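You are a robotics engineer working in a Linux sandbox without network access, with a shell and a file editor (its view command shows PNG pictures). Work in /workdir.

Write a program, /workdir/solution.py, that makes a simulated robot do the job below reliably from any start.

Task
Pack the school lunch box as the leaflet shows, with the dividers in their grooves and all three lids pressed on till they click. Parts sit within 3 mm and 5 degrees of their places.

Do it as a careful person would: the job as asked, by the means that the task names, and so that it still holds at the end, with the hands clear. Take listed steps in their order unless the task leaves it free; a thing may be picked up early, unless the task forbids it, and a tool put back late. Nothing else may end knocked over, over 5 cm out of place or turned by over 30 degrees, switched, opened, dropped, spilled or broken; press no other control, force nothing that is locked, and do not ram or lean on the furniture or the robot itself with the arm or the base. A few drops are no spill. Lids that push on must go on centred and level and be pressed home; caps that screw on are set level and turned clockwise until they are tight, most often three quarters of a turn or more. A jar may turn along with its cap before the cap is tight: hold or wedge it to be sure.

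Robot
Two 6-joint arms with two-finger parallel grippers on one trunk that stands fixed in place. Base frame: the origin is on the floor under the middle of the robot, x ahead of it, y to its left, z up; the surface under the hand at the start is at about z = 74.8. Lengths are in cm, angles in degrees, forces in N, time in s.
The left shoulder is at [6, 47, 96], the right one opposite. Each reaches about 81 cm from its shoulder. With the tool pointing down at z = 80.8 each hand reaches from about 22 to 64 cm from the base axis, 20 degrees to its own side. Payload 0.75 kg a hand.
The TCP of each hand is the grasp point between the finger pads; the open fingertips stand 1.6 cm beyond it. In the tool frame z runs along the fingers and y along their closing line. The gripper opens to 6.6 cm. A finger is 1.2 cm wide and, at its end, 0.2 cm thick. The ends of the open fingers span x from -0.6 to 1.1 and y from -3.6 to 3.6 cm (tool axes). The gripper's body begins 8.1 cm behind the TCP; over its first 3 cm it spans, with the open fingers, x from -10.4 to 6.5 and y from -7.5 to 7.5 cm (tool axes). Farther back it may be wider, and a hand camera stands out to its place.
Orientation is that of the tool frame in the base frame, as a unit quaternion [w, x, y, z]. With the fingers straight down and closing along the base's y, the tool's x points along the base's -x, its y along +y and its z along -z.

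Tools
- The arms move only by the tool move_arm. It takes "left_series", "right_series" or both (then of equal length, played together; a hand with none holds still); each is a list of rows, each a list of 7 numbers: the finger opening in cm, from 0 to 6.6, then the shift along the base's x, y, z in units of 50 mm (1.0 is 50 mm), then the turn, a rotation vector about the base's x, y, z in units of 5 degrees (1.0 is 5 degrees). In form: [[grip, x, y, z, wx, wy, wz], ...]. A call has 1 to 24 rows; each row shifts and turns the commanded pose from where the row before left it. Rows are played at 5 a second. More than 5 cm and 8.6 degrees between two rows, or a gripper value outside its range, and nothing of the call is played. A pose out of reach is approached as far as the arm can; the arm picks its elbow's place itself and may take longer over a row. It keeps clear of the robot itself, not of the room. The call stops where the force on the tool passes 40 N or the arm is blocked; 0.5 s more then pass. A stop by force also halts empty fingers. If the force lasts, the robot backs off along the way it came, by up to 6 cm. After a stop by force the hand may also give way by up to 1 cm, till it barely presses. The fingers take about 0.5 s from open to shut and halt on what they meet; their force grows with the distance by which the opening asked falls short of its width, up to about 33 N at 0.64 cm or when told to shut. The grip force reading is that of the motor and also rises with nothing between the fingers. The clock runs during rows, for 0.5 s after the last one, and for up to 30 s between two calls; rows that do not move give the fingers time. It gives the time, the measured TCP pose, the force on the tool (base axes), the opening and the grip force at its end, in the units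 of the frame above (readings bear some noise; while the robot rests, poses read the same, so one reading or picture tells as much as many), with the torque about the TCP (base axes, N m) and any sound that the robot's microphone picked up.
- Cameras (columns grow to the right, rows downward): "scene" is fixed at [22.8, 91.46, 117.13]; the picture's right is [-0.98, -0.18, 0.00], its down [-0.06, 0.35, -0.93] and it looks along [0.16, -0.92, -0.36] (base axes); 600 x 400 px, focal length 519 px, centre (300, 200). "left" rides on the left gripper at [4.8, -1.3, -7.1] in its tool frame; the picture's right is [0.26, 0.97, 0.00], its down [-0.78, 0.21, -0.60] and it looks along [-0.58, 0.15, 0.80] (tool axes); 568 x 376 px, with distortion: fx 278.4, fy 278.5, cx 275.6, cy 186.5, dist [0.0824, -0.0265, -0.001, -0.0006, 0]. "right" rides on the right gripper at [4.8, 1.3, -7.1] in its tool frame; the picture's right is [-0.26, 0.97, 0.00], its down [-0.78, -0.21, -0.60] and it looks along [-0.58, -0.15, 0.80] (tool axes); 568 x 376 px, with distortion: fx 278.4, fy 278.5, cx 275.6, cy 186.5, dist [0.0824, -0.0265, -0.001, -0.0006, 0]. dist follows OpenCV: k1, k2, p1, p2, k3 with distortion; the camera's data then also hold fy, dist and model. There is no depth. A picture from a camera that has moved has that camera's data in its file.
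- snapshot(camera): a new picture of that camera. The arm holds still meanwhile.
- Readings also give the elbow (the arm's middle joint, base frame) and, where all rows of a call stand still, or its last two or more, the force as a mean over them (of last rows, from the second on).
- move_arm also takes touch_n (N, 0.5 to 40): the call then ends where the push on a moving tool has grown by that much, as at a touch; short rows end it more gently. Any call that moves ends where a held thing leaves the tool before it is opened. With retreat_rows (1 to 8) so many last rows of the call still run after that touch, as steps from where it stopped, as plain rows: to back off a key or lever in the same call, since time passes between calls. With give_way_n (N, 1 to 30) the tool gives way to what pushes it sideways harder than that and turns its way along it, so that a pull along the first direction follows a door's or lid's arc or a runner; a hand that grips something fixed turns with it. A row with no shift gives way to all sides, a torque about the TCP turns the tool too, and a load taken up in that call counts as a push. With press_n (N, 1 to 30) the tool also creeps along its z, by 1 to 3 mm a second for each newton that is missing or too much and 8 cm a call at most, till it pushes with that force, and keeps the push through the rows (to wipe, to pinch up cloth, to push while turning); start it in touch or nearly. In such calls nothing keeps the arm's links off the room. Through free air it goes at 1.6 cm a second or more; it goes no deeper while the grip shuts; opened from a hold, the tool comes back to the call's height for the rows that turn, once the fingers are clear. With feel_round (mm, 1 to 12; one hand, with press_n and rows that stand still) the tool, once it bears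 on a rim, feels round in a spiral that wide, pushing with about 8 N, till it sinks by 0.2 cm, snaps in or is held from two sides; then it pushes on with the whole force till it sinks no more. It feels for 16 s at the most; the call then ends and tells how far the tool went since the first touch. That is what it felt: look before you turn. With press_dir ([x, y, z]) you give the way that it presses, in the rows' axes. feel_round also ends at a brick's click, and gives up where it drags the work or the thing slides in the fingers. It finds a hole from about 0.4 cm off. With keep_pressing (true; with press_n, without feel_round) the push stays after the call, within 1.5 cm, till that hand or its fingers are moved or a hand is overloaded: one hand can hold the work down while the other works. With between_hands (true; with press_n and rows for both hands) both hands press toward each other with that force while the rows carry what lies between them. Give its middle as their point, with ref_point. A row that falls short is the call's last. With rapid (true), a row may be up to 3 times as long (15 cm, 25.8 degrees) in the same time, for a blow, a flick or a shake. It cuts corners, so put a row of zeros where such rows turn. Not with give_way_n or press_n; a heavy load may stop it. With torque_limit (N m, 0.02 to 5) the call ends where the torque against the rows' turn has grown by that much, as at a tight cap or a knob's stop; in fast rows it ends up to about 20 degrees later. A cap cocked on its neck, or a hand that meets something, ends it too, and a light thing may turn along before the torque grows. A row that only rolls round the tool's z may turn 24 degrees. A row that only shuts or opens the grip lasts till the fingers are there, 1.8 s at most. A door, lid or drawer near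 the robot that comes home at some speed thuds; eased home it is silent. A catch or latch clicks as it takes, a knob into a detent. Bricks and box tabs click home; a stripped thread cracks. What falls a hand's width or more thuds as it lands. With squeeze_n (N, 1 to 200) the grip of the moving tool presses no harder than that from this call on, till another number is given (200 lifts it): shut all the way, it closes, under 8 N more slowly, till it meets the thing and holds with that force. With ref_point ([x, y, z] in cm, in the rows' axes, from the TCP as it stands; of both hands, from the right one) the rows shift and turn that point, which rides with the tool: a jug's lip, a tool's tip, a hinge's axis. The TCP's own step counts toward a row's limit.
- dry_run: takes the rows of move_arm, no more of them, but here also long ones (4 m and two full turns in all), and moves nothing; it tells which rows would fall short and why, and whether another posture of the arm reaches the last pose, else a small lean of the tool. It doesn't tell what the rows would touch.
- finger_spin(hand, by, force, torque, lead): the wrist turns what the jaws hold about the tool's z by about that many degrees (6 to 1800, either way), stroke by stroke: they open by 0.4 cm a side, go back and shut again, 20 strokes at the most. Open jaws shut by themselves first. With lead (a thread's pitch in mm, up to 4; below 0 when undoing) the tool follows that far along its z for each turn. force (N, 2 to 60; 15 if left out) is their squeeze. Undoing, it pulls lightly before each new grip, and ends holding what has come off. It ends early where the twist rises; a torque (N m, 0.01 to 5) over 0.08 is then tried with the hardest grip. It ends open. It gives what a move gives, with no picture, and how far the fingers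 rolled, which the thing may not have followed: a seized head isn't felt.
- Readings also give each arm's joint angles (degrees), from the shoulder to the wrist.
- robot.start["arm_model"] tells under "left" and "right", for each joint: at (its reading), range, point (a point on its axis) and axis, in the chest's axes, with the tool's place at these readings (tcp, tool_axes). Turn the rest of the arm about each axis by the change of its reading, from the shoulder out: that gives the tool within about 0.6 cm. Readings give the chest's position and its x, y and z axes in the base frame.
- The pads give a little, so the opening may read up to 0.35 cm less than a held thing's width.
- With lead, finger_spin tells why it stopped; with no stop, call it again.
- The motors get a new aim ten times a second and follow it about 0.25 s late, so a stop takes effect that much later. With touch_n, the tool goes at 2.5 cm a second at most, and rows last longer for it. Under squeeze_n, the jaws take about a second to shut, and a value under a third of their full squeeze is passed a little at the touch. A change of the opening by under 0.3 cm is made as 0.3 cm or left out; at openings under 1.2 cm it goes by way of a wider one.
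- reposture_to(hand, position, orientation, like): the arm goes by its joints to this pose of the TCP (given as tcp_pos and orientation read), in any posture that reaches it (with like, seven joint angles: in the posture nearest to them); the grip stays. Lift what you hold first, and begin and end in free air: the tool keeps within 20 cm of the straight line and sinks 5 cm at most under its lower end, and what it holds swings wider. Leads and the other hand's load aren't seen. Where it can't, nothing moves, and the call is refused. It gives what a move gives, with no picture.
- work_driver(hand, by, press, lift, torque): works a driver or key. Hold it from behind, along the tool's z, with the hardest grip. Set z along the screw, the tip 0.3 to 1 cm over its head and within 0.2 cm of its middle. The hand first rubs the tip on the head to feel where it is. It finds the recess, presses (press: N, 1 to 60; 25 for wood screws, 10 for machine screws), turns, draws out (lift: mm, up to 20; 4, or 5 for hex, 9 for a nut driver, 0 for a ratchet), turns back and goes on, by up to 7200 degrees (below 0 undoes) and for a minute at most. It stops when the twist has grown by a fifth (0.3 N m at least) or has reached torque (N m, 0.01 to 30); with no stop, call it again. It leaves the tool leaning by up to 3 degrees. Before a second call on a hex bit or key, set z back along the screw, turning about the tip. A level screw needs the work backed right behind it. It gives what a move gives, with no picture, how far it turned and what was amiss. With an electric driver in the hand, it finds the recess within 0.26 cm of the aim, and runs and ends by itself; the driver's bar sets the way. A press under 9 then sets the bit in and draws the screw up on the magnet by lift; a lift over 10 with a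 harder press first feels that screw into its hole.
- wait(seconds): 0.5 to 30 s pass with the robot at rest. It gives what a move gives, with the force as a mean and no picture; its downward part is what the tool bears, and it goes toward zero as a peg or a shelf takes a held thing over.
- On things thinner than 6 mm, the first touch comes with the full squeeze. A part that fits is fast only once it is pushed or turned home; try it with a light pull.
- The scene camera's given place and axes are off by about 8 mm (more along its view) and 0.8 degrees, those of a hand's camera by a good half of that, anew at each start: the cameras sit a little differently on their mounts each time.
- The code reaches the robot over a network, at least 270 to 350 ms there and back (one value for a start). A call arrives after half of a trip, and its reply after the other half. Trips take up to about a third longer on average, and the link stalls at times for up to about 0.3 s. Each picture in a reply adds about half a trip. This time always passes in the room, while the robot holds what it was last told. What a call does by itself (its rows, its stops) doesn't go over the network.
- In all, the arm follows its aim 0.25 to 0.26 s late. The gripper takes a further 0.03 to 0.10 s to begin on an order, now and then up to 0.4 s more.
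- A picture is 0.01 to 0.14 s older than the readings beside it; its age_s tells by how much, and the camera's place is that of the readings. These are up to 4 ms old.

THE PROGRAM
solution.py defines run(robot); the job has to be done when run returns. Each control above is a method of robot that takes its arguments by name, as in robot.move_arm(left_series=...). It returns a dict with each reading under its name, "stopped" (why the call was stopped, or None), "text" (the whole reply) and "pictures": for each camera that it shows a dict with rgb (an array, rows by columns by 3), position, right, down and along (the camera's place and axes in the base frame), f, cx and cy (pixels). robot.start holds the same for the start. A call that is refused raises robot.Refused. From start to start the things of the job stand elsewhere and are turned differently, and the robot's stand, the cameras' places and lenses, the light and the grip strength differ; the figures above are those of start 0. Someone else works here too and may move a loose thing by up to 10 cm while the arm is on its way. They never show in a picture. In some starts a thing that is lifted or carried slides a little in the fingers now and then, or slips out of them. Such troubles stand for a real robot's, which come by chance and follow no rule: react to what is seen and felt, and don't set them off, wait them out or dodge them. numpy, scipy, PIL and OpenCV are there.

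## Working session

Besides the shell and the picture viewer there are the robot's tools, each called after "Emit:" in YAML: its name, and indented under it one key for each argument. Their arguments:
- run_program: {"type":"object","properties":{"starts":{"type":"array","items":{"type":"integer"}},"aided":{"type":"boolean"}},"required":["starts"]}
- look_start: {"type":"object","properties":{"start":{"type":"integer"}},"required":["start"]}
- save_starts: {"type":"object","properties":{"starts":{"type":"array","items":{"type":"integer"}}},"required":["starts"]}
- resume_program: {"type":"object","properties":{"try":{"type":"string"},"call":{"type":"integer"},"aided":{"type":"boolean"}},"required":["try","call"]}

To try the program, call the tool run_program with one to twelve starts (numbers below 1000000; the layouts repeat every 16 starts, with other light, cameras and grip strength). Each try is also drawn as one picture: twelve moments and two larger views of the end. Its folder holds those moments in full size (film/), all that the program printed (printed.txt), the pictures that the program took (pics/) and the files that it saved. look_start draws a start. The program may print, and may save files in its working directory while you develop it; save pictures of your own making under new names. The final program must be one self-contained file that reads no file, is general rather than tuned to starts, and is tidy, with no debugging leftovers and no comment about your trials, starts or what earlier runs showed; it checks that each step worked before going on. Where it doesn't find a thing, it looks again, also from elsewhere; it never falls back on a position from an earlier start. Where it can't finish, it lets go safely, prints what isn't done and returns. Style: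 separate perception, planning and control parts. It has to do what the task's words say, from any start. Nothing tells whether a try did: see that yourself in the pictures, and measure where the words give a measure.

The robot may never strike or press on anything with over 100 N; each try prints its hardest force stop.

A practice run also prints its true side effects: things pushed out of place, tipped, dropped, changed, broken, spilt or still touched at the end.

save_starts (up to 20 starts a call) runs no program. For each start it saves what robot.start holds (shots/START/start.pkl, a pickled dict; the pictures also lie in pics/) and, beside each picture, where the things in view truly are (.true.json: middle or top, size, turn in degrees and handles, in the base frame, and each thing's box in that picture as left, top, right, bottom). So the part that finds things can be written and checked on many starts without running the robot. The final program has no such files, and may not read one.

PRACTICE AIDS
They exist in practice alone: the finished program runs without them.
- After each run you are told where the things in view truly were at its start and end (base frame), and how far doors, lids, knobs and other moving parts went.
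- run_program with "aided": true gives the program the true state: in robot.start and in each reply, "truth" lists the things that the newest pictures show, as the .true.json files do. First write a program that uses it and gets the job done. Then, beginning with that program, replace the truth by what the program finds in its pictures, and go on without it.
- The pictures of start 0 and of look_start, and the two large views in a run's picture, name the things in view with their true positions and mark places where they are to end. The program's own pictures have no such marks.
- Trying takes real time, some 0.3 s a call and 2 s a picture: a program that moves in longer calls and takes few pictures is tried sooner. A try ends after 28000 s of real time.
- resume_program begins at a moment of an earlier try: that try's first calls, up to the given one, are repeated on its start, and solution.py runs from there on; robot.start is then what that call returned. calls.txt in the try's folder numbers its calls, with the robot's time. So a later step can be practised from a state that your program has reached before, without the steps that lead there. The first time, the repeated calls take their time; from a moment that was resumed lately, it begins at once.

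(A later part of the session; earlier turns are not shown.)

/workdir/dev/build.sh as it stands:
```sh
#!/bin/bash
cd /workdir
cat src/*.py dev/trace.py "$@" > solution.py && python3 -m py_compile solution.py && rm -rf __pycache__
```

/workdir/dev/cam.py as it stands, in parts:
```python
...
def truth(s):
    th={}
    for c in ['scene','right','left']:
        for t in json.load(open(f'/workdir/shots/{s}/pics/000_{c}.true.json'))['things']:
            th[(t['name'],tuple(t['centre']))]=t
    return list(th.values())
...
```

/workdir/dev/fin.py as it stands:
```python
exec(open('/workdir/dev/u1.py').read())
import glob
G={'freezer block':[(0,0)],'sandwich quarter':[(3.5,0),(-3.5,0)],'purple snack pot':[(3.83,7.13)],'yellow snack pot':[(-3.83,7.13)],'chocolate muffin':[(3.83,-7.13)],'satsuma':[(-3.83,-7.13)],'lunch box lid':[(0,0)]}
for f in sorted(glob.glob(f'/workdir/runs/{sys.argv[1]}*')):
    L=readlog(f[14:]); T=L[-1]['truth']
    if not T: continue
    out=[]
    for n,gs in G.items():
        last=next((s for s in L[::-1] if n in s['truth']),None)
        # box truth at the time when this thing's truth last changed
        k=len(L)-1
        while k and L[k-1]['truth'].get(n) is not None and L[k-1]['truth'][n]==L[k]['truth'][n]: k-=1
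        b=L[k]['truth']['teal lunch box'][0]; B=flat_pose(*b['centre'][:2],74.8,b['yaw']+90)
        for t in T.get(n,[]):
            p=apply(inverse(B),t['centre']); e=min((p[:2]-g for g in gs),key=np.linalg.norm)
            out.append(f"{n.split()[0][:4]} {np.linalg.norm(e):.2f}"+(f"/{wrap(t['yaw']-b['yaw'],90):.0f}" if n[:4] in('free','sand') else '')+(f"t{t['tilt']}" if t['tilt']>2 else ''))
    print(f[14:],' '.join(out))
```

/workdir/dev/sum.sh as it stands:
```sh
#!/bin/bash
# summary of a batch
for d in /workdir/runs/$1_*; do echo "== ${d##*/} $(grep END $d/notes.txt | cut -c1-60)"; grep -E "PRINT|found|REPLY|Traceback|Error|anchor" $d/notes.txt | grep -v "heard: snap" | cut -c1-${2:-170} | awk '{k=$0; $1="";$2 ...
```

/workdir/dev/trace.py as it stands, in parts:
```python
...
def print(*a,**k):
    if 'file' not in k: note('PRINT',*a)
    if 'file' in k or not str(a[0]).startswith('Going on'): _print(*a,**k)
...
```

```bash
cd /workdir && ls runs/026_start161 && cmp solution.py <(cat src/*.py) && echo same; cat > dev/meas.py <<'E'
"""End places from the run's reported truth. Each line: start | box x y yaw | items 'name x y z [yaw]' split by ';'"""
import sys,numpy as np
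G={'fb':[(0,0)],'sw':[(3.5,0),(-3.5,0)],'pp':[(3.83,7.13)],'yp':[(-3.83,7.13)],'mu':[(3.83,-7.13)],'sa':[(-3.83,-7.13)],'ld':[(0,3.85),(0,-3.85)],'sd':[(0,7.125),(0,-7.125)],'lid':[(0,0)]}
for line in sys.stdin:
    if not line.strip(): continue
    s,b,items=line.split('|'); bx,by,yaw=map(float,b.split()); a=np.radians(yaw+90); R=np.array([[np.cos(a),np.sin(a)],[-np.sin(a),np.cos(a)]])
    out=[];worst=0
    for it in items.split(';'):
        n,*v=it.split(); v=list(map(float,v)); p=R@(np.array(v[:2])-(bx,by)); e=min((p-g for g in G[n]),key=np.linalg.norm)
        worst=max(worst,np.linalg.norm(e)); out.append(f'{n} {e[0]:+.2f},{e[1]:+.2f}'+(f'/{(v[2]-yaw+45)%90-45:.0f}' if len(v)>2 else ''))
    print(s,f'worst {worst:.2f} |',' '.join(out))
E
python3 dev/meas.py <<'E'
160|37.0 -1.3 -89|ld 37.0 -5.1 -89;sd 36.8 5.9 -179;ld 36.9 2.6 91;sd 37.1 -8.4 1;fb 37.0 -1.3 -89;sw 40.5 -1.2 -88;sw 33.6 -1.3 -88;pp 40.6 6.0;sa 33.4 -8.4;mu 40.9 -8.3;yp 33.0 5.7;lid 37.0 -1.3 -89
162|42.5 1.1 -89|ld 42.5 -2.7 -89;sd 42.4 8.2 1;ld 42.5 4.9 91;sd 42.6 -6.1 0;fb 42.4 1.1 -90;sw 46.0 1.2 -89;sw 39.0 1.1 91;pp 46.3 8.3;yp 38.7 8.1;sa 38.7 -6.1;mu 46.3 -5.9;lid 42.5 1.1 -89
163|37.8 1.5 -89|ld 37.8 -2.3 -89;sd 37.6 8.7 1;ld 37.6 5.4 91;sd 37.9 -5.6 1;fb 37.7 1.5 -88;sw 41.2 1.6 -89;sw 34.3 1.4 -88;pp 41.4 8.8;sa 34.2 -5.7;mu 41.7 -5.4;yp 33.8 8.7;lid 37.8 1.5 -89
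164|37.1 0.9 -90|ld 37.2 -2.9 -90;sd 37.1 8.0 1;ld 37.1 4.8 90;sd 37.2 -6.2 0;fb 37.0 0.9 -90;sw 40.6 1.1 -90;sw 33.6 1.0 -90;pp 40.9 8.0;sa 33.3 -6.3;mu 41.2 -6.2;yp 33.3 7.9;lid 37.1 0.9 -90
165|37.0 2.8 -88|ld 36.9 6.7 92;sd 36.7 10.0 2;ld 37.2 -1.0 -88;sd 37.3 -4.3 2;fb 36.8 2.8 -88;sw 40.5 3.1 -88;sw 33.5 2.8 92;pp 40.6 10.0;yp 32.9 9.9;sa 33.5 -4.4;mu 41.1 -4.1;lid 37.0 2.8 -88
166|37.5 1.2 -88|ld 37.6 -2.6 -88;sd 37.3 8.4 2;ld 37.4 5.1 92;sd 37.7 -5.9 2;fb 37.4 1.3 -88;sw 40.9 1.4 92;sw 33.9 1.1 -88;pp 41.1 8.5;sa 34.0 -6.0;mu 41.5 -5.8;yp 33.6 8.1;lid 37.5 1.3 -88
167|37.5 0.1 -90|ld 37.5 -3.8 -90;sd 37.5 7.2 1;ld 37.5 3.9 90;sd 37.5 -7.1 1;fb 37.6 -0.1 -89;sw 41.0 0.0 -89;sw 34.1 0.0 -89;pp 41.3 7.1;sa 33.6 -7.1;mu 41.3 -7.1;yp 33.7 7.1;lid 37.5 0.1 -90
168|37.8 1.2 -89|ld 37.8 -2.6 -89;sd 37.6 8.4 1;ld 37.7 5.1 91;sd 37.9 -5.9 1;fb 37.6 1.2 -89;sw 41.3 1.3 -89;sw 34.3 1.1 92;pp 41.6 8.5;sa 34.1 -5.9;mu 41.7 -5.8;yp 33.9 8.2;lid 37.8 1.2 -89
169|37.9 -0.6 -89|ld 37.9 3.3 91;sd 37.8 6.6 2;ld 38.0 -4.5 -89;sd 38.1 -7.7 1;fb 37.8 -0.6 -89;sw 41.4 -0.6 -89;sw 34.4 -0.6 -89;pp 41.6 6.7;sa 34.4 -7.7;mu 41.9 -7.6;yp 34.1 6.5;lid 37.9 -0.6 -89
E
for s in 160 161 162 163 164 165 166 167 168 169; do echo "$s snaps: $(grep -ciE 'snap\b|click' runs/026_start$s/calls.txt)"; done; head -5 runs/026_start161/calls.txt | cut -c1-200
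```

```text
calls.txt
film
film.png
pics
printed.txt
solution.py
same
160 worst 0.15 | ld -0.07,+0.05/0 sd -0.07,+0.08/0 ld -0.03,+0.05/0 sd -0.02,+0.02/0 fb +0.00,+0.00/0 sw +0.00,+0.04/1 sw +0.10,+0.06/1 pp -0.10,+0.11 sa +0.11,+0.09 mu -0.05,+0.06 yp -0.05,-0.06 lid +0.00,+0.00/0
162 worst 0.17 | ld -0.07,+0.05/0 sd +0.02,-0.02/0 ld +0.07,-0.05/0 sd -0.03,-0.08/-1 fb -0.10,+0.00/-1 sw +0.00,+0.04/0 sw +0.00,+0.06/0 pp +0.10,+0.00 yp +0.15,-0.06 sa -0.10,-0.00 mu -0.15,+0.06 lid +0.00,+0.00/0
163 worst 0.17 | ld -0.07,+0.05/0 sd -0.07,+0.08/0 ld -0.13,+0.05/0 sd -0.02,+0.02/0 fb -0.10,+0.00/1 sw -0.10,+0.04/0 sw -0.00,-0.04/1 pp -0.10,+0.11 sa +0.10,-0.01 mu -0.05,+0.16 yp -0.04,+0.14 lid +0.00,+0.00/0
164 worst 0.27 | ld +0.10,+0.05/0 sd +0.00,-0.03/1 ld +0.00,+0.05/0 sd +0.10,+0.02/0 fb -0.10,+0.00/0 sw +0.00,+0.20/0 sw +0.00,+0.10/0 pp -0.03,-0.03 sa +0.03,-0.07 mu +0.27,+0.03 yp +0.03,-0.13 lid +0.00,+0.00/0
165 worst 0.20 | ld +0.04,+0.05/0 sd -0.05,+0.08/0 ld +0.07,+0.05/0 sd +0.05,+0.02/0 fb -0.20,+0.01/0 sw +0.01,+0.18/0 sw +0.00,+0.12/0 pp +0.02,-0.06 yp -0.02,+0.11 sa +0.08,+0.06 mu +0.03,+0.09 lid +0.00,+0.00/0
166 worst 0.20 | ld -0.03,+0.05/0 sd +0.05,+0.08/0 ld +0.04,+0.05/0 sd -0.05,+0.02/0 fb -0.10,+0.10/0 sw -0.10,+0.08/0 sw -0.10,+0.03/0 pp +0.02,+0.04 sa +0.08,+0.06 mu -0.08,-0.01 yp +0.17,-0.10 lid +0.00,+0.10/0
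167 worst 0.22 | ld +0.00,-0.05/0 sd +0.00,-0.02/1 ld +0.00,-0.05/0 sd +0.00,-0.07/1 fb +0.10,-0.20/1 sw +0.00,-0.10/1 sw +0.10,-0.10/1 pp -0.03,-0.13 sa -0.07,-0.07 mu -0.03,-0.07 yp +0.03,-0.13 lid +0.00,+0.00/0
168 worst 0.20 | ld -0.07,+0.05/0 sd -0.07,+0.08/0 ld -0.03,+0.05/0 sd -0.02,+0.02/0 fb -0.20,+0.00/0 sw +0.00,+0.04/0 sw -0.00,-0.04/1 pp +0.10,+0.10 sa +0.01,+0.10 mu -0.05,+0.06 yp +0.05,-0.06 lid +0.00,+0.00/0
169 worst 0.23 | ld +0.07,+0.05/0 sd +0.03,+0.08/1 ld +0.03,-0.05/0 sd +0.08,+0.02/0 fb -0.10,+0.00/0 sw -0.00,-0.06/0 sw +0.00,+0.06/0 pp -0.00,+0.10 sa +0.21,+0.09 mu +0.05,+0.06 yp +0.15,+0.04 lid +0.00,+0.00/0
160 snaps: 0
161 snaps: 0
162 snaps: 0
163 snaps: 0
164 snaps: 0
165 snaps: 0
166 snaps: 0
167 snaps: 0
168 snaps: 0
169 snaps: 0
1 3.1 s move_arm
2 6.7 s move_arm
3 10.2 s move_arm
4 10.5 s snapshot
5 14.0 s move_arm
```

View /workdir/runs/026_start161/film.png

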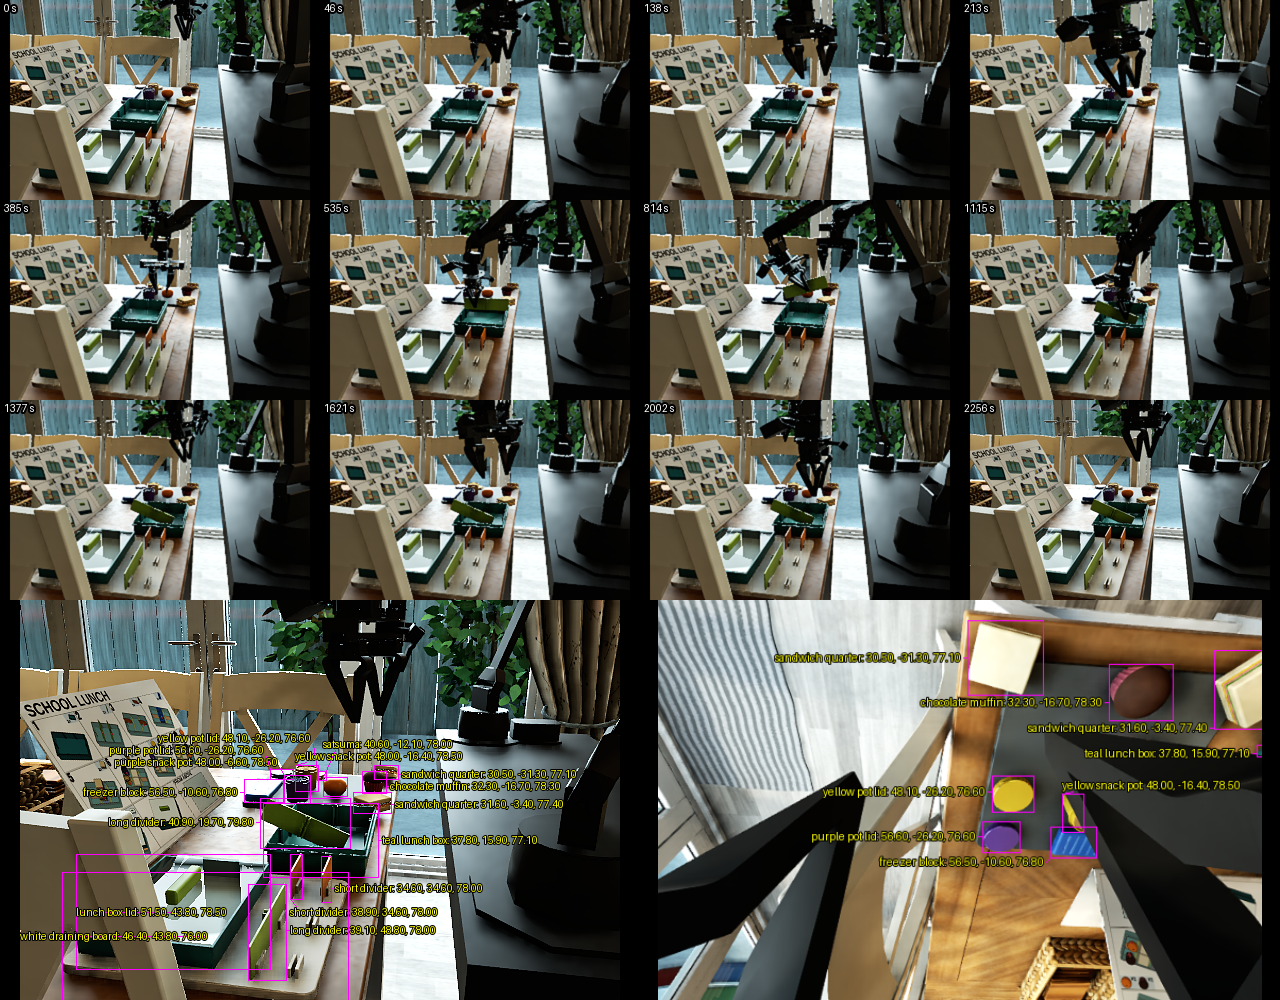

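```bash
cd /workdir && for s in 160 161 162 163 164 165 166 167 168 169; do echo "== $s"; uniq -c runs/026_start$s/printed.txt | cut -c1-150; done; ls runs/026_start161/pics | wc -l; ls runs/026_start161/pics | sed -n '1,8p'; awk '$4!="move_arm" && $4!="snapshot"' runs/026_start161/calls.txt | head; ls runs/026_start161/film
```

```text
== 160
      1 The lunch box is packed and closed.
== 161
      1 Going on after a mishap: the long divider isn't where it should be.
      1 Giving up: the long divider isn't to be seen.
      1 Not done: long divider, long divider, short divider, short divider, freezer block, sandwich, sandwich, purple pot, yellow pot, purple pot lid,
== 162
      1 The lunch box is packed and closed.
== 163
      1 Going on after a mishap: the freezer block slipped out of the fingers.
      1 The lunch box is packed and closed.
== 164
      1 The lunch box is packed and closed.
== 165
      1 Going on after a mishap: the lunch box isn't where it should be.
      1 The lunch box is packed and closed.
== 166
      1 Going on after a mishap: the purple pot lid isn't where it should be.
      1 The lunch box is packed and closed.
== 167
      1 The lunch box is packed and closed.
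== 168
      1 The lunch box is packed and closed.
== 169
      1 The lunch box is packed and closed.
630
000_left.json
000_left.png
000_right.json
000_right.png
000_scene.json
000_scene.png
005_left.json
005_left.png
00_0s.png
01_46s.png
02_138s.png
03_213s.png
04_385s.png
05_535s.png
06_814s.png
07_1115s.png
08_1377s.png
09_1621s.png
10_2002s.png
11_2256s.png
```

```bash
cd /workdir && cat > dev/strip.py <<'E'
import sys,glob,os,cv2,numpy as np
run,a,b,step=sys.argv[1],*map(int,sys.argv[2:5]); cols=int(sys.argv[5]) if len(sys.argv)>5 else 6
d=f'/workdir/runs/{run}'; T={int(l.split()[0]):l.split()[1] for l in open(d+'/calls.txt')}
fs=sorted(glob.glob(d+'/pics/*.png'),key=lambda f:int(os.path.basename(f).split('_')[0]))
fs=[f for f in fs if a<=int(os.path.basename(f).split('_')[0])<=b][::step]
w=1500//cols; ims=[]
for f in fs:
    im=cv2.resize(cv2.imread(f),(w,w*376//568),interpolation=cv2.INTER_AREA); im=(255*(im/255.)**.7).astype(np.uint8); n=os.path.basename(f)[:-4]
    cv2.putText(im,f"{n} {T.get(int(n.split('_')[0]),'')}",(3,14),0,.5,(0,255,255),1); ims.append(im)
while len(ims)%cols: ims.append(np.zeros_like(ims[0]))
cv2.imwrite('/workdir/tmp/strip.png',np.vstack([np.hstack(ims[k:k+cols]) for k in range(0,len(ims),cols)])); print(len(fs))
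E
awk '$2>330 && $2<345' runs/026_start161/calls.txt | head -2;  awk '$2>1250 && $2<1258' runs/026_start161/calls.txt | head -2; python3 dev/strip.py 026_start161 100 260 2
```

```text
88 334.7 s move_arm
89 335.0 s snapshot
521 1251.8 s move_arm
522 1252.1 s snapshot
25
```

View /workdir/tmp/strip.png

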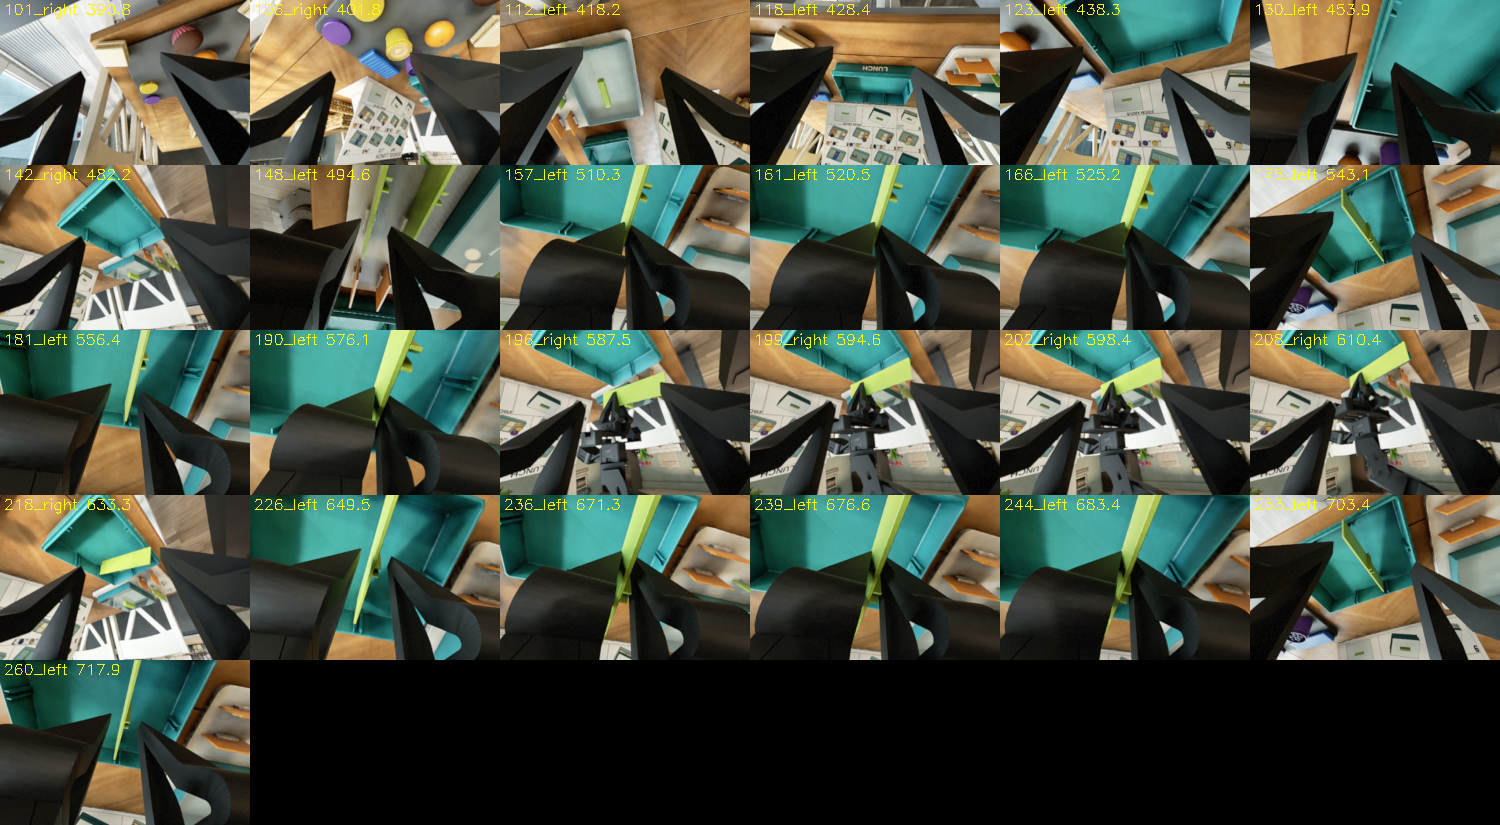

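```bash
cd /workdir && python3 dev/strip.py 026_start161 163 184 1 3
```

```text
5
```

View /workdir/tmp/strip.png

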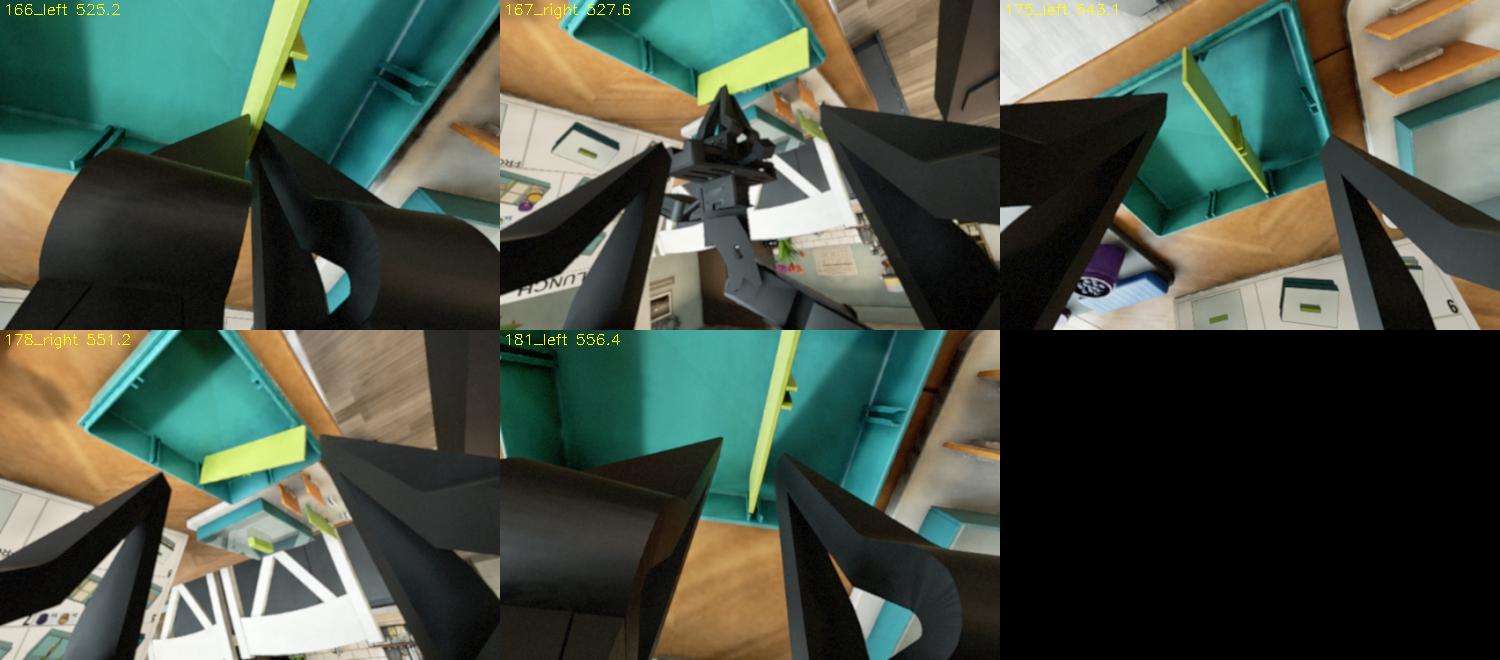

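```bash
cd /workdir && cp solution.py backup/final_k.py && bash dev/build.sh
```

```text
(no output)
```

Emit:
run_program:
  starts: [161,170,171,172,173,174,175,177]
  aided: true

```text
start 161: the program ran to its end; ended at 2179 s after 981 calls; force stops 0; side effects: none; picture: runs/027_start161/film.png
truly, at the start (base frame, cm): teal lunch box middle [46.2, 13.8, 77.1], turned -90.0 degrees; long divider middle [34.7, 48.8, 78.0], turned 0.0 degrees; short divider middle [34.4, 34.6, 78.0], turned 0.0 degrees; long divider middle [39.0, 48.8, 78.0], turned 0.0 degrees; short divider middle [38.7, 34.6, 78.0], turned 0.0 degrees; freezer block middle [56.5, -10.6, 76.8], turned 0.0 degrees; sandwich quarter middle [31.6, -3.4, 77.4], turned -43.0 degrees; sandwich quarter middle [30.5, -31.3, 77.1], turned 174.0 degrees; purple snack pot middle [48.0, -6.6, 78.5], turned -90.0 degrees; yellow snack pot middle [48.0, -16.4, 78.5], turned -90.0 degrees; satsuma middle [40.6, -12.1, 78.0], turned -90.0 degrees; chocolate muffin middle [32.3, -16.7, 78.3], turned -159.0 degrees; purple pot lid middle [56.6, -26.2, 76.6], turned -90.0 degrees; yellow pot lid middle [48.1, -26.2, 76.6], turned -90.0 degrees; lunch box lid middle [51.4, 43.8, 78.5], turned -90.0 degrees; grey snack board middle [45.2, -16.4, 75.4], turned -90.0 degrees
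truly, at the end (base frame, cm): teal lunch box middle [38.1, 16.8, 77.1], turned -89.0 degrees; long divider middle [38.0, 20.6, 77.2], turned 91.0 degrees; short divider middle [38.0, 23.9, 77.2], turned 1.0 degrees; long divider middle [38.2, 12.9, 77.2], turned -89.0 degrees; short divider middle [38.3, 9.6, 77.2], turned 1.0 degrees; freezer block middle [38.2, 16.8, 76.0], turned 92.0 degrees; sandwich quarter middle [41.6, 16.9, 78.2], turned 91.0 degrees; sandwich quarter middle [34.8, 16.6, 78.2], turned -88.0 degrees; purple snack pot middle [41.9, 23.9, 77.7], turned -119.0 degrees; yellow snack pot middle [34.3, 23.7, 77.7], turned -42.0 degrees; satsuma middle [34.6, 9.7, 77.2], turned -102.0 degrees; chocolate muffin middle [42.2, 9.8, 77.5], turned 157.0 degrees; purple pot lid middle [41.9, 23.9, 80.2], turned 18.0 degrees; yellow pot lid middle [34.3, 23.7, 80.2], turned -71.0 degrees; lunch box lid middle [38.1, 16.8, 81.1], turned -89.0 degrees; white draining board middle [46.4, 43.8, 76.0], turned -90.0 degrees
The lunch box is packed and closed.

start 170: the program ran to its end; ended at 1986 s after 862 calls; force stops 0; side effects: none; picture: runs/027_start170/film.png
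truly, at the start (base frame, cm): teal lunch box middle [51.2, -6.2, 77.1], turned -90.0 degrees; long divider middle [39.7, 28.8, 78.0], turned 0.0 degrees; short divider middle [39.4, 14.6, 78.0], turned 0.0 degrees; long divider middle [44.0, 28.8, 78.0], turned 0.0 degrees; short divider middle [43.7, 14.6, 78.0], turned 0.0 degrees; freezer block middle [62.5, -30.4, 76.8], turned 0.0 degrees; sandwich quarter middle [37.8, -17.0, 76.2], turned -172.0 degrees; sandwich quarter middle [37.4, -51.1, 77.0], turned 90.0 degrees; purple snack pot middle [38.0, -25.0, 78.5], turned 78.0 degrees; yellow snack pot middle [54.0, -36.2, 78.5], turned -90.0 degrees; satsuma middle [46.6, -31.9, 78.0], turned -90.0 degrees; chocolate muffin middle [46.6, -40.5, 78.3], turned -90.0 degrees; purple pot lid middle [38.2, -35.6, 76.6], turned 169.0 degrees; yellow pot lid middle [54.0, -46.0, 76.6], turned -90.0 degrees; lunch box lid middle [56.4, 23.8, 78.5], turned -90.0 degrees; grey snack board middle [51.2, -36.2, 75.4], turned -90.0 degrees
truly, at the end (base frame, cm): teal lunch box middle [42.3, -1.8, 77.1], turned -90.0 degrees; long divider middle [42.2, -5.7, 77.2], turned -90.0 degrees; short divider middle [42.3, 5.3, 77.2], turned 0.0 degrees; long divider middle [42.4, 2.0, 77.2], turned 90.0 degrees; short divider middle [42.3, -9.0, 77.2], turned 0.0 degrees; freezer block middle [42.3, -1.8, 76.0], turned -91.0 degrees; sandwich quarter middle [45.8, -1.9, 78.2], turned 90.0 degrees; sandwich quarter middle [38.9, -1.9, 78.2], turned 90.0 degrees; purple snack pot middle [46.2, 5.4, 77.7], turned 154.0 degrees; yellow snack pot middle [38.6, 5.3, 77.7], turned -16.0 degrees; satsuma middle [38.6, -8.9, 77.2], turned -61.0 degrees; chocolate muffin middle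 [46.1, -9.0, 77.5], turned -60.0 degrees; purple pot lid middle [46.2, 5.4, 80.2], turned -85.0 degrees; yellow pot lid middle [38.6, 5.3, 80.2], turned 1.0 degrees; lunch box lid middle [42.3, -1.8, 81.1], turned -90.0 degrees; grey snack board middle [51.2, -36.2, 75.4], turned -90.0 degrees
The lunch box is packed and closed.

start 171: the program ran to its end; ended at 2035 s after 884 calls; force stops 0; side effects: none; picture: runs/027_start171/film.png
truly, at the start (base frame, cm): teal lunch box middle [51.2, -1.2, 77.1], turned -90.0 degrees; long divider middle [39.7, 33.8, 78.0], turned 0.0 degrees; short divider middle [39.4, 19.6, 78.0], turned 0.0 degrees; long divider middle [44.0, 33.8, 78.0], turned 0.0 degrees; short divider middle [43.7, 19.6, 78.0], turned 0.0 degrees; freezer block middle [61.8, -25.4, 76.8], turned -3.0 degrees; sandwich quarter middle [38.0, -19.3, 77.4], turned -38.0 degrees; sandwich quarter middle [37.0, -45.0, 77.0], turned 177.0 degrees; purple snack pot middle [53.5, -21.0, 78.5], turned -93.0 degrees; yellow snack pot middle [53.1, -30.8, 78.5], turned -93.0 degrees; satsuma middle [35.5, -9.3, 76.8], turned -63.0 degrees; chocolate muffin middle [35.9, -30.5, 78.3], turned -130.0 degrees; purple pot lid middle [61.1, -40.9, 76.6], turned -93.0 degrees; yellow pot lid middle [52.7, -40.6, 76.6], turned -93.0 degrees; lunch box lid middle [56.4, 28.8, 78.5], turned -90.0 degrees; grey snack board middle [50.3, -30.7, 75.4], turned -93.0 degrees
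truly, at the end (base frame, cm): teal lunch box middle [42.2, 0.6, 77.1], turned -87.0 degrees; long divider middle [42.4, -3.2, 77.2], turned -87.0 degrees; short divider middle [41.9, 7.7, 77.2], turned 3.0 degrees; long divider middle [42.1, 4.4, 77.2], turned 93.0 degrees; short divider middle [42.5, -6.6, 77.2], turned 3.0 degrees; freezer block middle [42.0, 0.6, 76.0], turned -88.0 degrees; sandwich quarter middle [38.6, 0.5, 78.2], turned -87.0 degrees; sandwich quarter middle [45.6, 0.9, 78.2], turned -87.0 degrees; purple snack pot middle [45.7, 8.0, 77.7], turned -46.0 degrees; satsuma middle [38.8, -6.7, 77.2], turned -58.0 degrees; chocolate muffin middle [46.2, -6.4, 77.5], turned -84.0 degrees; purple pot lid middle [45.7, 8.0, 80.2], turned -14.0 degrees; yellow pot lid middle [38.2, 7.4, 80.2], turned 3.0 degrees; lunch box lid middle [42.2, 0.6, 81.1], turned -87.0 degrees; grey snack board middle [50.3, -30.7, 75.4], turned -93.0 degrees; white draining board middle [51.2, 28.8, 76.0], turned -90.0 degrees
The lunch box is packed and closed.

start 172: the program ran to its end; ended at 2365 s after 1065 calls; force stops 0; side effects: none; picture: runs/027_start172/film.png
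truly, at the start (base frame, cm): teal lunch box middle [56.2, 8.8, 77.1], turned -90.0 degrees; long divider middle [44.7, 43.8, 78.0], turned 0.0 degrees; short divider middle [44.4, 29.6, 78.0], turned 0.0 degrees; long divider middle [49.0, 43.8, 78.0], turned 0.0 degrees; short divider middle [48.7, 29.6, 78.0], turned 0.0 degrees; freezer block middle [67.5, -15.4, 76.8], turned 0.0 degrees; sandwich quarter middle [43.1, -1.9, 76.2], turned -20.0 degrees; sandwich quarter middle [43.7, -36.3, 77.1], turned 61.0 degrees; purple snack pot middle [59.0, -11.4, 78.5], turned -90.0 degrees; yellow snack pot middle [59.0, -21.2, 78.5], turned -90.0 degrees; satsuma middle [51.6, -16.9, 78.0], turned -90.0 degrees; chocolate muffin middle [42.9, -21.3, 78.3], turned 106.0 degrees; purple pot lid middle [67.5, -31.0, 76.6], turned -90.0 degrees; yellow pot lid middle [59.0, -31.0, 76.6], turned -90.0 degrees; lunch box lid middle [61.4, 38.8, 78.5], turned -90.0 degrees; grey snack board middle [56.2, -21.2, 75.4], turned -90.0 degrees
truly, at the end (base frame, cm): teal lunch box middle [46.7, 12.8, 77.1], turned -91.0 degrees; long divider middle [46.6, 8.9, 77.2], turned -91.0 degrees; short divider middle [46.8, 19.9, 77.2], turned -2.0 degrees; long divider middle [46.7, 16.6, 77.2], turned 89.0 degrees; short divider middle [46.5, 5.6, 77.2], turned -1.0 degrees; freezer block middle [46.6, 12.8, 76.0], turned -91.0 degrees; sandwich quarter middle [50.0, 12.8, 78.2], turned -91.0 degrees; sandwich quarter middle [43.1, 12.9, 78.2], turned 89.0 degrees; purple snack pot middle [50.6, 19.9, 77.7], turned -49.0 degrees; yellow snack pot middle [43.0, 19.9, 77.7], turned -106.0 degrees; satsuma middle [42.7, 5.6, 77.2], turned -61.0 degrees; chocolate muffin middle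 [50.3, 5.7, 77.5], turned 180.0 degrees; purple pot lid middle [50.6, 19.9, 80.2], turned -62.0 degrees; yellow pot lid middle [43.0, 19.9, 80.2], turned -16.0 degrees; lunch box lid middle [46.7, 12.8, 81.1], turned -91.0 degrees; white draining board middle [56.1, 38.8, 76.0], turned -90.0 degrees
The lunch box is packed and closed.

start 173: the program ran to its end; ended at 2487 s after 1040 calls; force stops 0; side effects: none; picture: runs/027_start173/film.png
truly, at the start (base frame, cm): teal lunch box middle [46.2, 8.8, 77.1], turned -90.0 degrees; long divider middle [34.7, 43.8, 78.0], turned 0.0 degrees; short divider middle [34.4, 29.6, 78.0], turned 0.0 degrees; long divider middle [39.0, 43.8, 78.0], turned 0.0 degrees; short divider middle [38.7, 29.6, 78.0], turned 0.0 degrees; freezer block middle [57.5, -15.4, 76.8], turned 0.0 degrees; sandwich quarter middle [33.7, -22.5, 77.4], turned -139.0 degrees; sandwich quarter middle [35.2, -31.7, 77.4], turned -90.0 degrees; purple snack pot middle [29.4, -13.7, 77.8], turned -14.0 degrees; yellow snack pot middle [49.0, -21.2, 78.5], turned -90.0 degrees; satsuma middle [32.2, -0.3, 76.8], turned 165.0 degrees; chocolate muffin middle [41.6, -25.5, 78.3], turned -90.0 degrees; purple pot lid middle [57.5, -31.0, 76.6], turned -90.0 degrees; yellow pot lid middle [49.0, -31.0, 76.6], turned -90.0 degrees; lunch box lid middle [51.4, 38.8, 78.5], turned -90.0 degrees; grey snack board middle [46.2, -21.2, 75.4], turned -90.0 degrees
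truly, at the end (base frame, cm): teal lunch box middle [37.5, 4.8, 77.1], turned -90.0 degrees; long divider middle [37.5, 8.7, 77.2], turned 90.0 degrees; short divider middle [37.5, 11.9, 77.2], turned 0.0 degrees; long divider middle [37.4, 1.0, 77.2], turned -90.0 degrees; short divider middle [37.4, -2.3, 77.2], turned 0.0 degrees; freezer block middle [37.5, 4.7, 76.0], turned -90.0 degrees; sandwich quarter middle [40.9, 4.7, 78.2], turned 90.0 degrees; sandwich quarter middle [33.9, 4.7, 78.2], turned 90.0 degrees; purple snack pot middle [41.3, 11.8, 77.7], turned 4.0 degrees; yellow snack pot middle [33.7, 12.0, 77.7], turned -32.0 degrees; satsuma middle [33.7, -2.3, 77.2], turned 105.0 degrees; chocolate muffin middle [41.3, -2.3, 77.5], turned -75.0 degrees; purple pot lid middle [41.3, 11.8, 80.2], turned -15.0 degrees; yellow pot lid middle [33.7, 12.0, 80.2], turned 45.0 degrees; lunch box lid middle [37.5, 4.8, 81.1], turned -90.0 degrees; white draining board middle [46.4, 38.8, 76.0], turned -90.0 degrees
The lunch box is packed and closed.

start 174: the program ran to its end; ended at 1906 s after 845 calls; force stops 0; side effects: none; picture: runs/027_start174/film.png
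truly, at the start (base frame, cm): teal lunch box middle [46.2, 13.8, 77.1], turned -90.0 degrees; long divider middle [34.7, 48.8, 78.0], turned 0.0 degrees; short divider middle [34.4, 34.6, 78.0], turned 0.0 degrees; long divider middle [39.0, 48.8, 78.0], turned 0.0 degrees; short divider middle [38.7, 34.6, 78.0], turned 0.0 degrees; freezer block middle [57.5, -10.4, 76.8], turned 0.0 degrees; sandwich quarter middle [32.0, 4.0, 76.2], turned 111.0 degrees; sandwich quarter middle [33.2, -23.9, 77.4], turned 79.0 degrees; purple snack pot middle [49.0, -6.4, 78.5], turned -90.0 degrees; yellow snack pot middle [49.0, -16.2, 78.5], turned -90.0 degrees; satsuma middle [41.6, -11.9, 78.0], turned -90.0 degrees; chocolate muffin middle [41.6, -20.5, 78.3], turned -90.0 degrees; purple pot lid middle [57.5, -26.0, 76.6], turned -90.0 degrees; yellow pot lid middle [32.4, -14.4, 76.6], turned 111.0 degrees; lunch box lid middle [51.4, 43.8, 78.5], turned -90.0 degrees; grey snack board middle [46.2, -16.2, 75.4], turned -90.0 degrees
truly, at the end (base frame, cm): teal lunch box middle [46.8, 13.9, 77.1], turned -90.0 degrees; long divider middle [46.8, 10.1, 77.2], turned -90.0 degrees; short divider middle [46.7, 21.1, 77.2], turned 0.0 degrees; long divider middle [46.7, 17.8, 77.2], turned 90.0 degrees; short divider middle [46.8, 6.8, 77.2], turned 0.0 degrees; freezer block middle [46.6, 13.9, 76.0], turned 90.0 degrees; sandwich quarter middle [50.2, 14.0, 78.2], turned 90.0 degrees; sandwich quarter middle [43.2, 13.9, 78.2], turned -90.0 degrees; purple snack pot middle [50.5, 21.0, 77.7], turned -104.0 degrees; yellow snack pot middle [42.9, 21.0, 77.7], turned -29.0 degrees; satsuma middle [43.0, 6.8, 77.2], turned -60.0 degrees; chocolate muffin middle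 [50.6, 6.8, 77.5], turned -44.0 degrees; purple pot lid middle [50.5, 21.0, 80.2], turned -16.0 degrees; yellow pot lid middle [42.9, 21.0, 80.2], turned 171.0 degrees; lunch box lid middle [46.8, 13.9, 81.1], turned -90.0 degrees; white draining board middle [46.2, 43.8, 76.0], turned -90.0 degrees
The lunch box is packed and closed.

start 175: the program ran to its end; ended at 2082 s after 881 calls; force stops 0; side effects: none; picture: runs/027_start175/film.png
truly, at the start (base frame, cm): teal lunch box middle [46.2, -6.2, 77.1], turned -90.0 degrees; long divider middle [34.7, 28.8, 78.0], turned 0.0 degrees; short divider middle [34.4, 14.6, 78.0], turned 0.0 degrees; long divider middle [39.0, 28.8, 78.0], turned 0.0 degrees; short divider middle [38.7, 14.6, 78.0], turned 0.0 degrees; freezer block middle [56.9, -30.6, 76.8], turned -1.0 degrees; sandwich quarter middle [34.6, -25.6, 77.4], turned -91.0 degrees; sandwich quarter middle [31.0, -50.7, 77.2], turned 134.0 degrees; purple snack pot middle [30.5, -2.4, 77.3], turned -99.0 degrees; yellow snack pot middle [48.3, -36.3, 78.5], turned -91.0 degrees; satsuma middle [30.2, -16.7, 76.8], turned -120.0 degrees; chocolate muffin middle [40.9, -40.5, 78.3], turned -91.0 degrees; purple pot lid middle [56.7, -46.2, 76.6], turned -91.0 degrees; yellow pot lid middle [33.9, -35.7, 76.6], turned -179.0 degrees; lunch box lid middle [51.4, 23.8, 78.5], turned -90.0 degrees; grey snack board middle [45.5, -36.2, 75.4], turned -91.0 degrees
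truly, at the end (base frame, cm): teal lunch box middle [37.4, -2.4, 77.1], turned -90.0 degrees; long divider middle [37.3, -6.2, 77.2], turned -90.0 degrees; short divider middle [37.4, 4.8, 77.2], turned -1.0 degrees; long divider middle [37.4, 1.5, 77.2], turned 90.0 degrees; short divider middle [37.3, -9.5, 77.2], turned 0.0 degrees; freezer block middle [37.3, -2.3, 76.0], turned -91.0 degrees; sandwich quarter middle [40.8, -2.3, 78.2], turned -90.0 degrees; sandwich quarter middle [33.8, -2.2, 78.2], turned 90.0 degrees; purple snack pot middle [41.2, 4.7, 77.7], turned -68.0 degrees; yellow snack pot middle [33.7, 4.7, 77.7], turned -19.0 degrees; satsuma middle [33.6, -9.4, 77.2], turned -140.0 degrees; chocolate muffin middle [41.1, -9.5, 77.5], turned -49.0 degrees; purple pot lid middle [41.2, 4.8, 80.3], turned -60.0 degrees; yellow pot lid middle [33.7, 4.7, 80.2], turned -74.0 degrees; lunch box lid middle [37.4, -2.4, 81.1], turned -90.0 degrees; grey snack board middle [45.5, -36.2, 75.4], turned -91.0 degrees
The lunch box is packed and closed.

start 177: the program ran to its end; ended at 1808 s after 678 calls; force stops 0; side effects: none; picture: runs/027_start177/film.png
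truly, at the start (base frame, cm): teal lunch box middle [46.2, 13.8, 77.1], turned -90.0 degrees; long divider middle [34.7, 48.8, 78.0], turned 0.0 degrees; short divider middle [34.4, 34.6, 78.0], turned 0.0 degrees; long divider middle [39.0, 48.8, 78.0], turned 0.0 degrees; short divider middle [38.7, 34.6, 78.0], turned 0.0 degrees; freezer block middle [56.5, -10.6, 76.8], turned 0.0 degrees; sandwich quarter middle [31.6, -3.4, 77.4], turned -43.0 degrees; sandwich quarter middle [30.5, -31.3, 77.1], turned 174.0 degrees; purple snack pot middle [48.0, -6.6, 78.5], turned -90.0 degrees; yellow snack pot middle [48.0, -16.4, 78.5], turned -90.0 degrees; satsuma middle [40.6, -12.1, 78.0], turned -90.0 degrees; chocolate muffin middle [32.3, -16.7, 78.3], turned -159.0 degrees; purple pot lid middle [56.6, -26.2, 76.6], turned -90.0 degrees; yellow pot lid middle [48.1, -26.2, 76.6], turned -90.0 degrees; lunch box lid middle [51.4, 43.8, 78.5], turned -90.0 degrees; white draining board middle [46.2, 43.8, 76.0], turned -90.0 degrees
truly, at the end (base frame, cm): teal lunch box middle [37.6, 16.8, 77.1], turned -90.0 degrees; long divider middle [37.6, 20.6, 77.2], turned 91.0 degrees; short divider middle [37.6, 23.9, 77.2], turned 1.0 degrees; long divider middle [37.6, 13.0, 77.2], turned -90.0 degrees; short divider middle [37.7, 9.7, 77.2], turned 1.0 degrees; freezer block middle [39.3, -9.2, 79.6], turned -120.0 degrees; sandwich quarter middle [31.6, -3.4, 77.4], turned -43.0 degrees; sandwich quarter middle [30.5, -31.3, 77.0], turned 174.0 degrees; purple snack pot middle [47.4, -5.9, 78.5], turned -89.0 degrees; yellow snack pot middle [45.8, -12.6, 78.5], turned -92.0 degrees; satsuma middle [39.7, -23.9, 78.0], turned -104.0 degrees; chocolate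 muffin middle [32.4, -16.7, 78.3], turned -159.0 degrees; purple pot lid middle [56.6, -26.2, 76.6], turned -90.0 degrees; yellow pot lid middle [48.1, -26.2, 76.6], turned -90.0 degrees; lunch box lid middle [51.7, 43.8, 78.5], turned -90.0 degrees; white draining board middle [46.6, 43.8, 76.0], turned -90.0 degrees
Giving up: the freezer block isn't to be seen.
Not done: freezer block, sandwich, sandwich, purple pot, yellow pot, purple pot lid, yellow pot lid, muffin, satsuma, box lid.
```

```bash
cd /workdir && bash dev/sum.sh 027 170 10; python3 dev/fin.py 027
```

```text
== 027_start161  660  2179 END real 2382 cpu 204 pictures 321 MB 209
  31   204 found 26 []
 660  2179 PRINT The lunch box is packed and closed.
== 027_start170  579  1986 END real 2139 cpu 163 pictures 283 MB 201
  24   141 found 21 []
 151   566 PRINT Going on after a mishap: the short divider missed its grooves.
 290  1060 found 168 []
 579  1986 PRINT The lunch box is packed and closed.
== 027_start171  589  2035 END real 2154 cpu 147 pictures 295 MB 202
  26   158 found 22 []
 589  2035 PRINT The lunch box is packed and closed.
== 027_start172  714  2365 END real 2496 cpu 155 pictures 351 MB 206
  22   133 found 20 []
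 714  2365 PRINT The lunch box is packed and closed.
== 027_start173  692  2486 END real 2632 cpu 286 pictures 348 MB 267
  45   324 found 39 []
  47   336 PRINT Going on after a mishap: the satsuma isn't where it should be.
  55   373 found 47 []
  61   391 PRINT Going on after a mishap: the satsuma isn't where it should be.
  70   430 found 56 []
  85   497 found 69 []
 692  2486 PRINT The lunch box is packed and closed.
== 027_start174  559  1906 END real 2120 cpu 183 pictures 286 MB 198
  24   143 found 21 []
 559  1906 PRINT The lunch box is packed and closed.
== 027_start175  595  2082 END real 2181 cpu 167 pictures 286 MB 199
  24   148 found 21 []
  34   184   REPLY stopped in row 7 (right hand): the held thing left the tool; the commanded pose is now the measured one
  34   184   anchor
  35   186 PRINT Going on after a mishap: the satsuma slipped out of the fingers.
  39   200 found 27 []
 595  2082 PRINT The lunch box is packed and closed.
== 027_start177  423  1808 END real 1964 cpu 319 pictures 255 MB 238
  30   196 found 26 []
 152   601   REPLY stopped in row 6 (right hand): the held thing left the tool; the commanded pose is now the measured one
 152   601 PRINT Going on after a mishap: the freezer block slipped out of the fingers.
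 153   606  anchor
 158   623 found 89 []
 179   689   REPLY stopped in row 7 (right hand): the held thing left the tool; the commanded pose is now the measured one
 179   689 PRINT Going on after a mishap: the freezer block slipped out of the fingers.
 180   692  anchor
 186   711 found 98 []
 201   759 PRINT Going on after a mishap: the right arm was stopped (it fell short).
027_start161 free 0.10/1 sand 0.04/0 sand 0.24/1 purp 0.13 yell 0.22 choc 0.16 sats 0.23 lunc 0.00
027_start170 free 0.00/-1 sand 0.10/0 sand 0.14/0 purp 0.10 yell 0.13 choc 0.08 sats 0.13 lunc 0.00
027_start171 free 0.20/-1 sand 0.13/0 sand 0.15/0 purp 0.09 yell 0.23 choc 0.21 sats 0.06 lunc 0.00
027_start172 free 0.10/0 sand 0.21/0 sand 0.11/0 purp 0.07 yell 0.10 choc 0.14 sats 0.15 lunc 0.00
027_start173 free 0.10/0 sand 0.14/0 sand 0.14/0 purp 0.13 yell 0.08 choc 0.04 sats 0.04 lunc 0.00
027_start174 free 0.20/0 sand 0.14/0 sand 0.10/0 purp 0.13 yell 0.08 choc 0.04 sats 0.04 lunc 0.00
027_start175 free 0.10/-1 sand 0.14/0 sand 0.22/0 purp 0.04 yell 0.13 choc 0.13 sats 0.13 lunc 0.00
027_start177 free 26.06/-30t25 sand 20.35/-43 sand 48.23/-6t17 purp 30.42 yell 38.46 choc 27.87 sats 34.09 lunc 30.51
```

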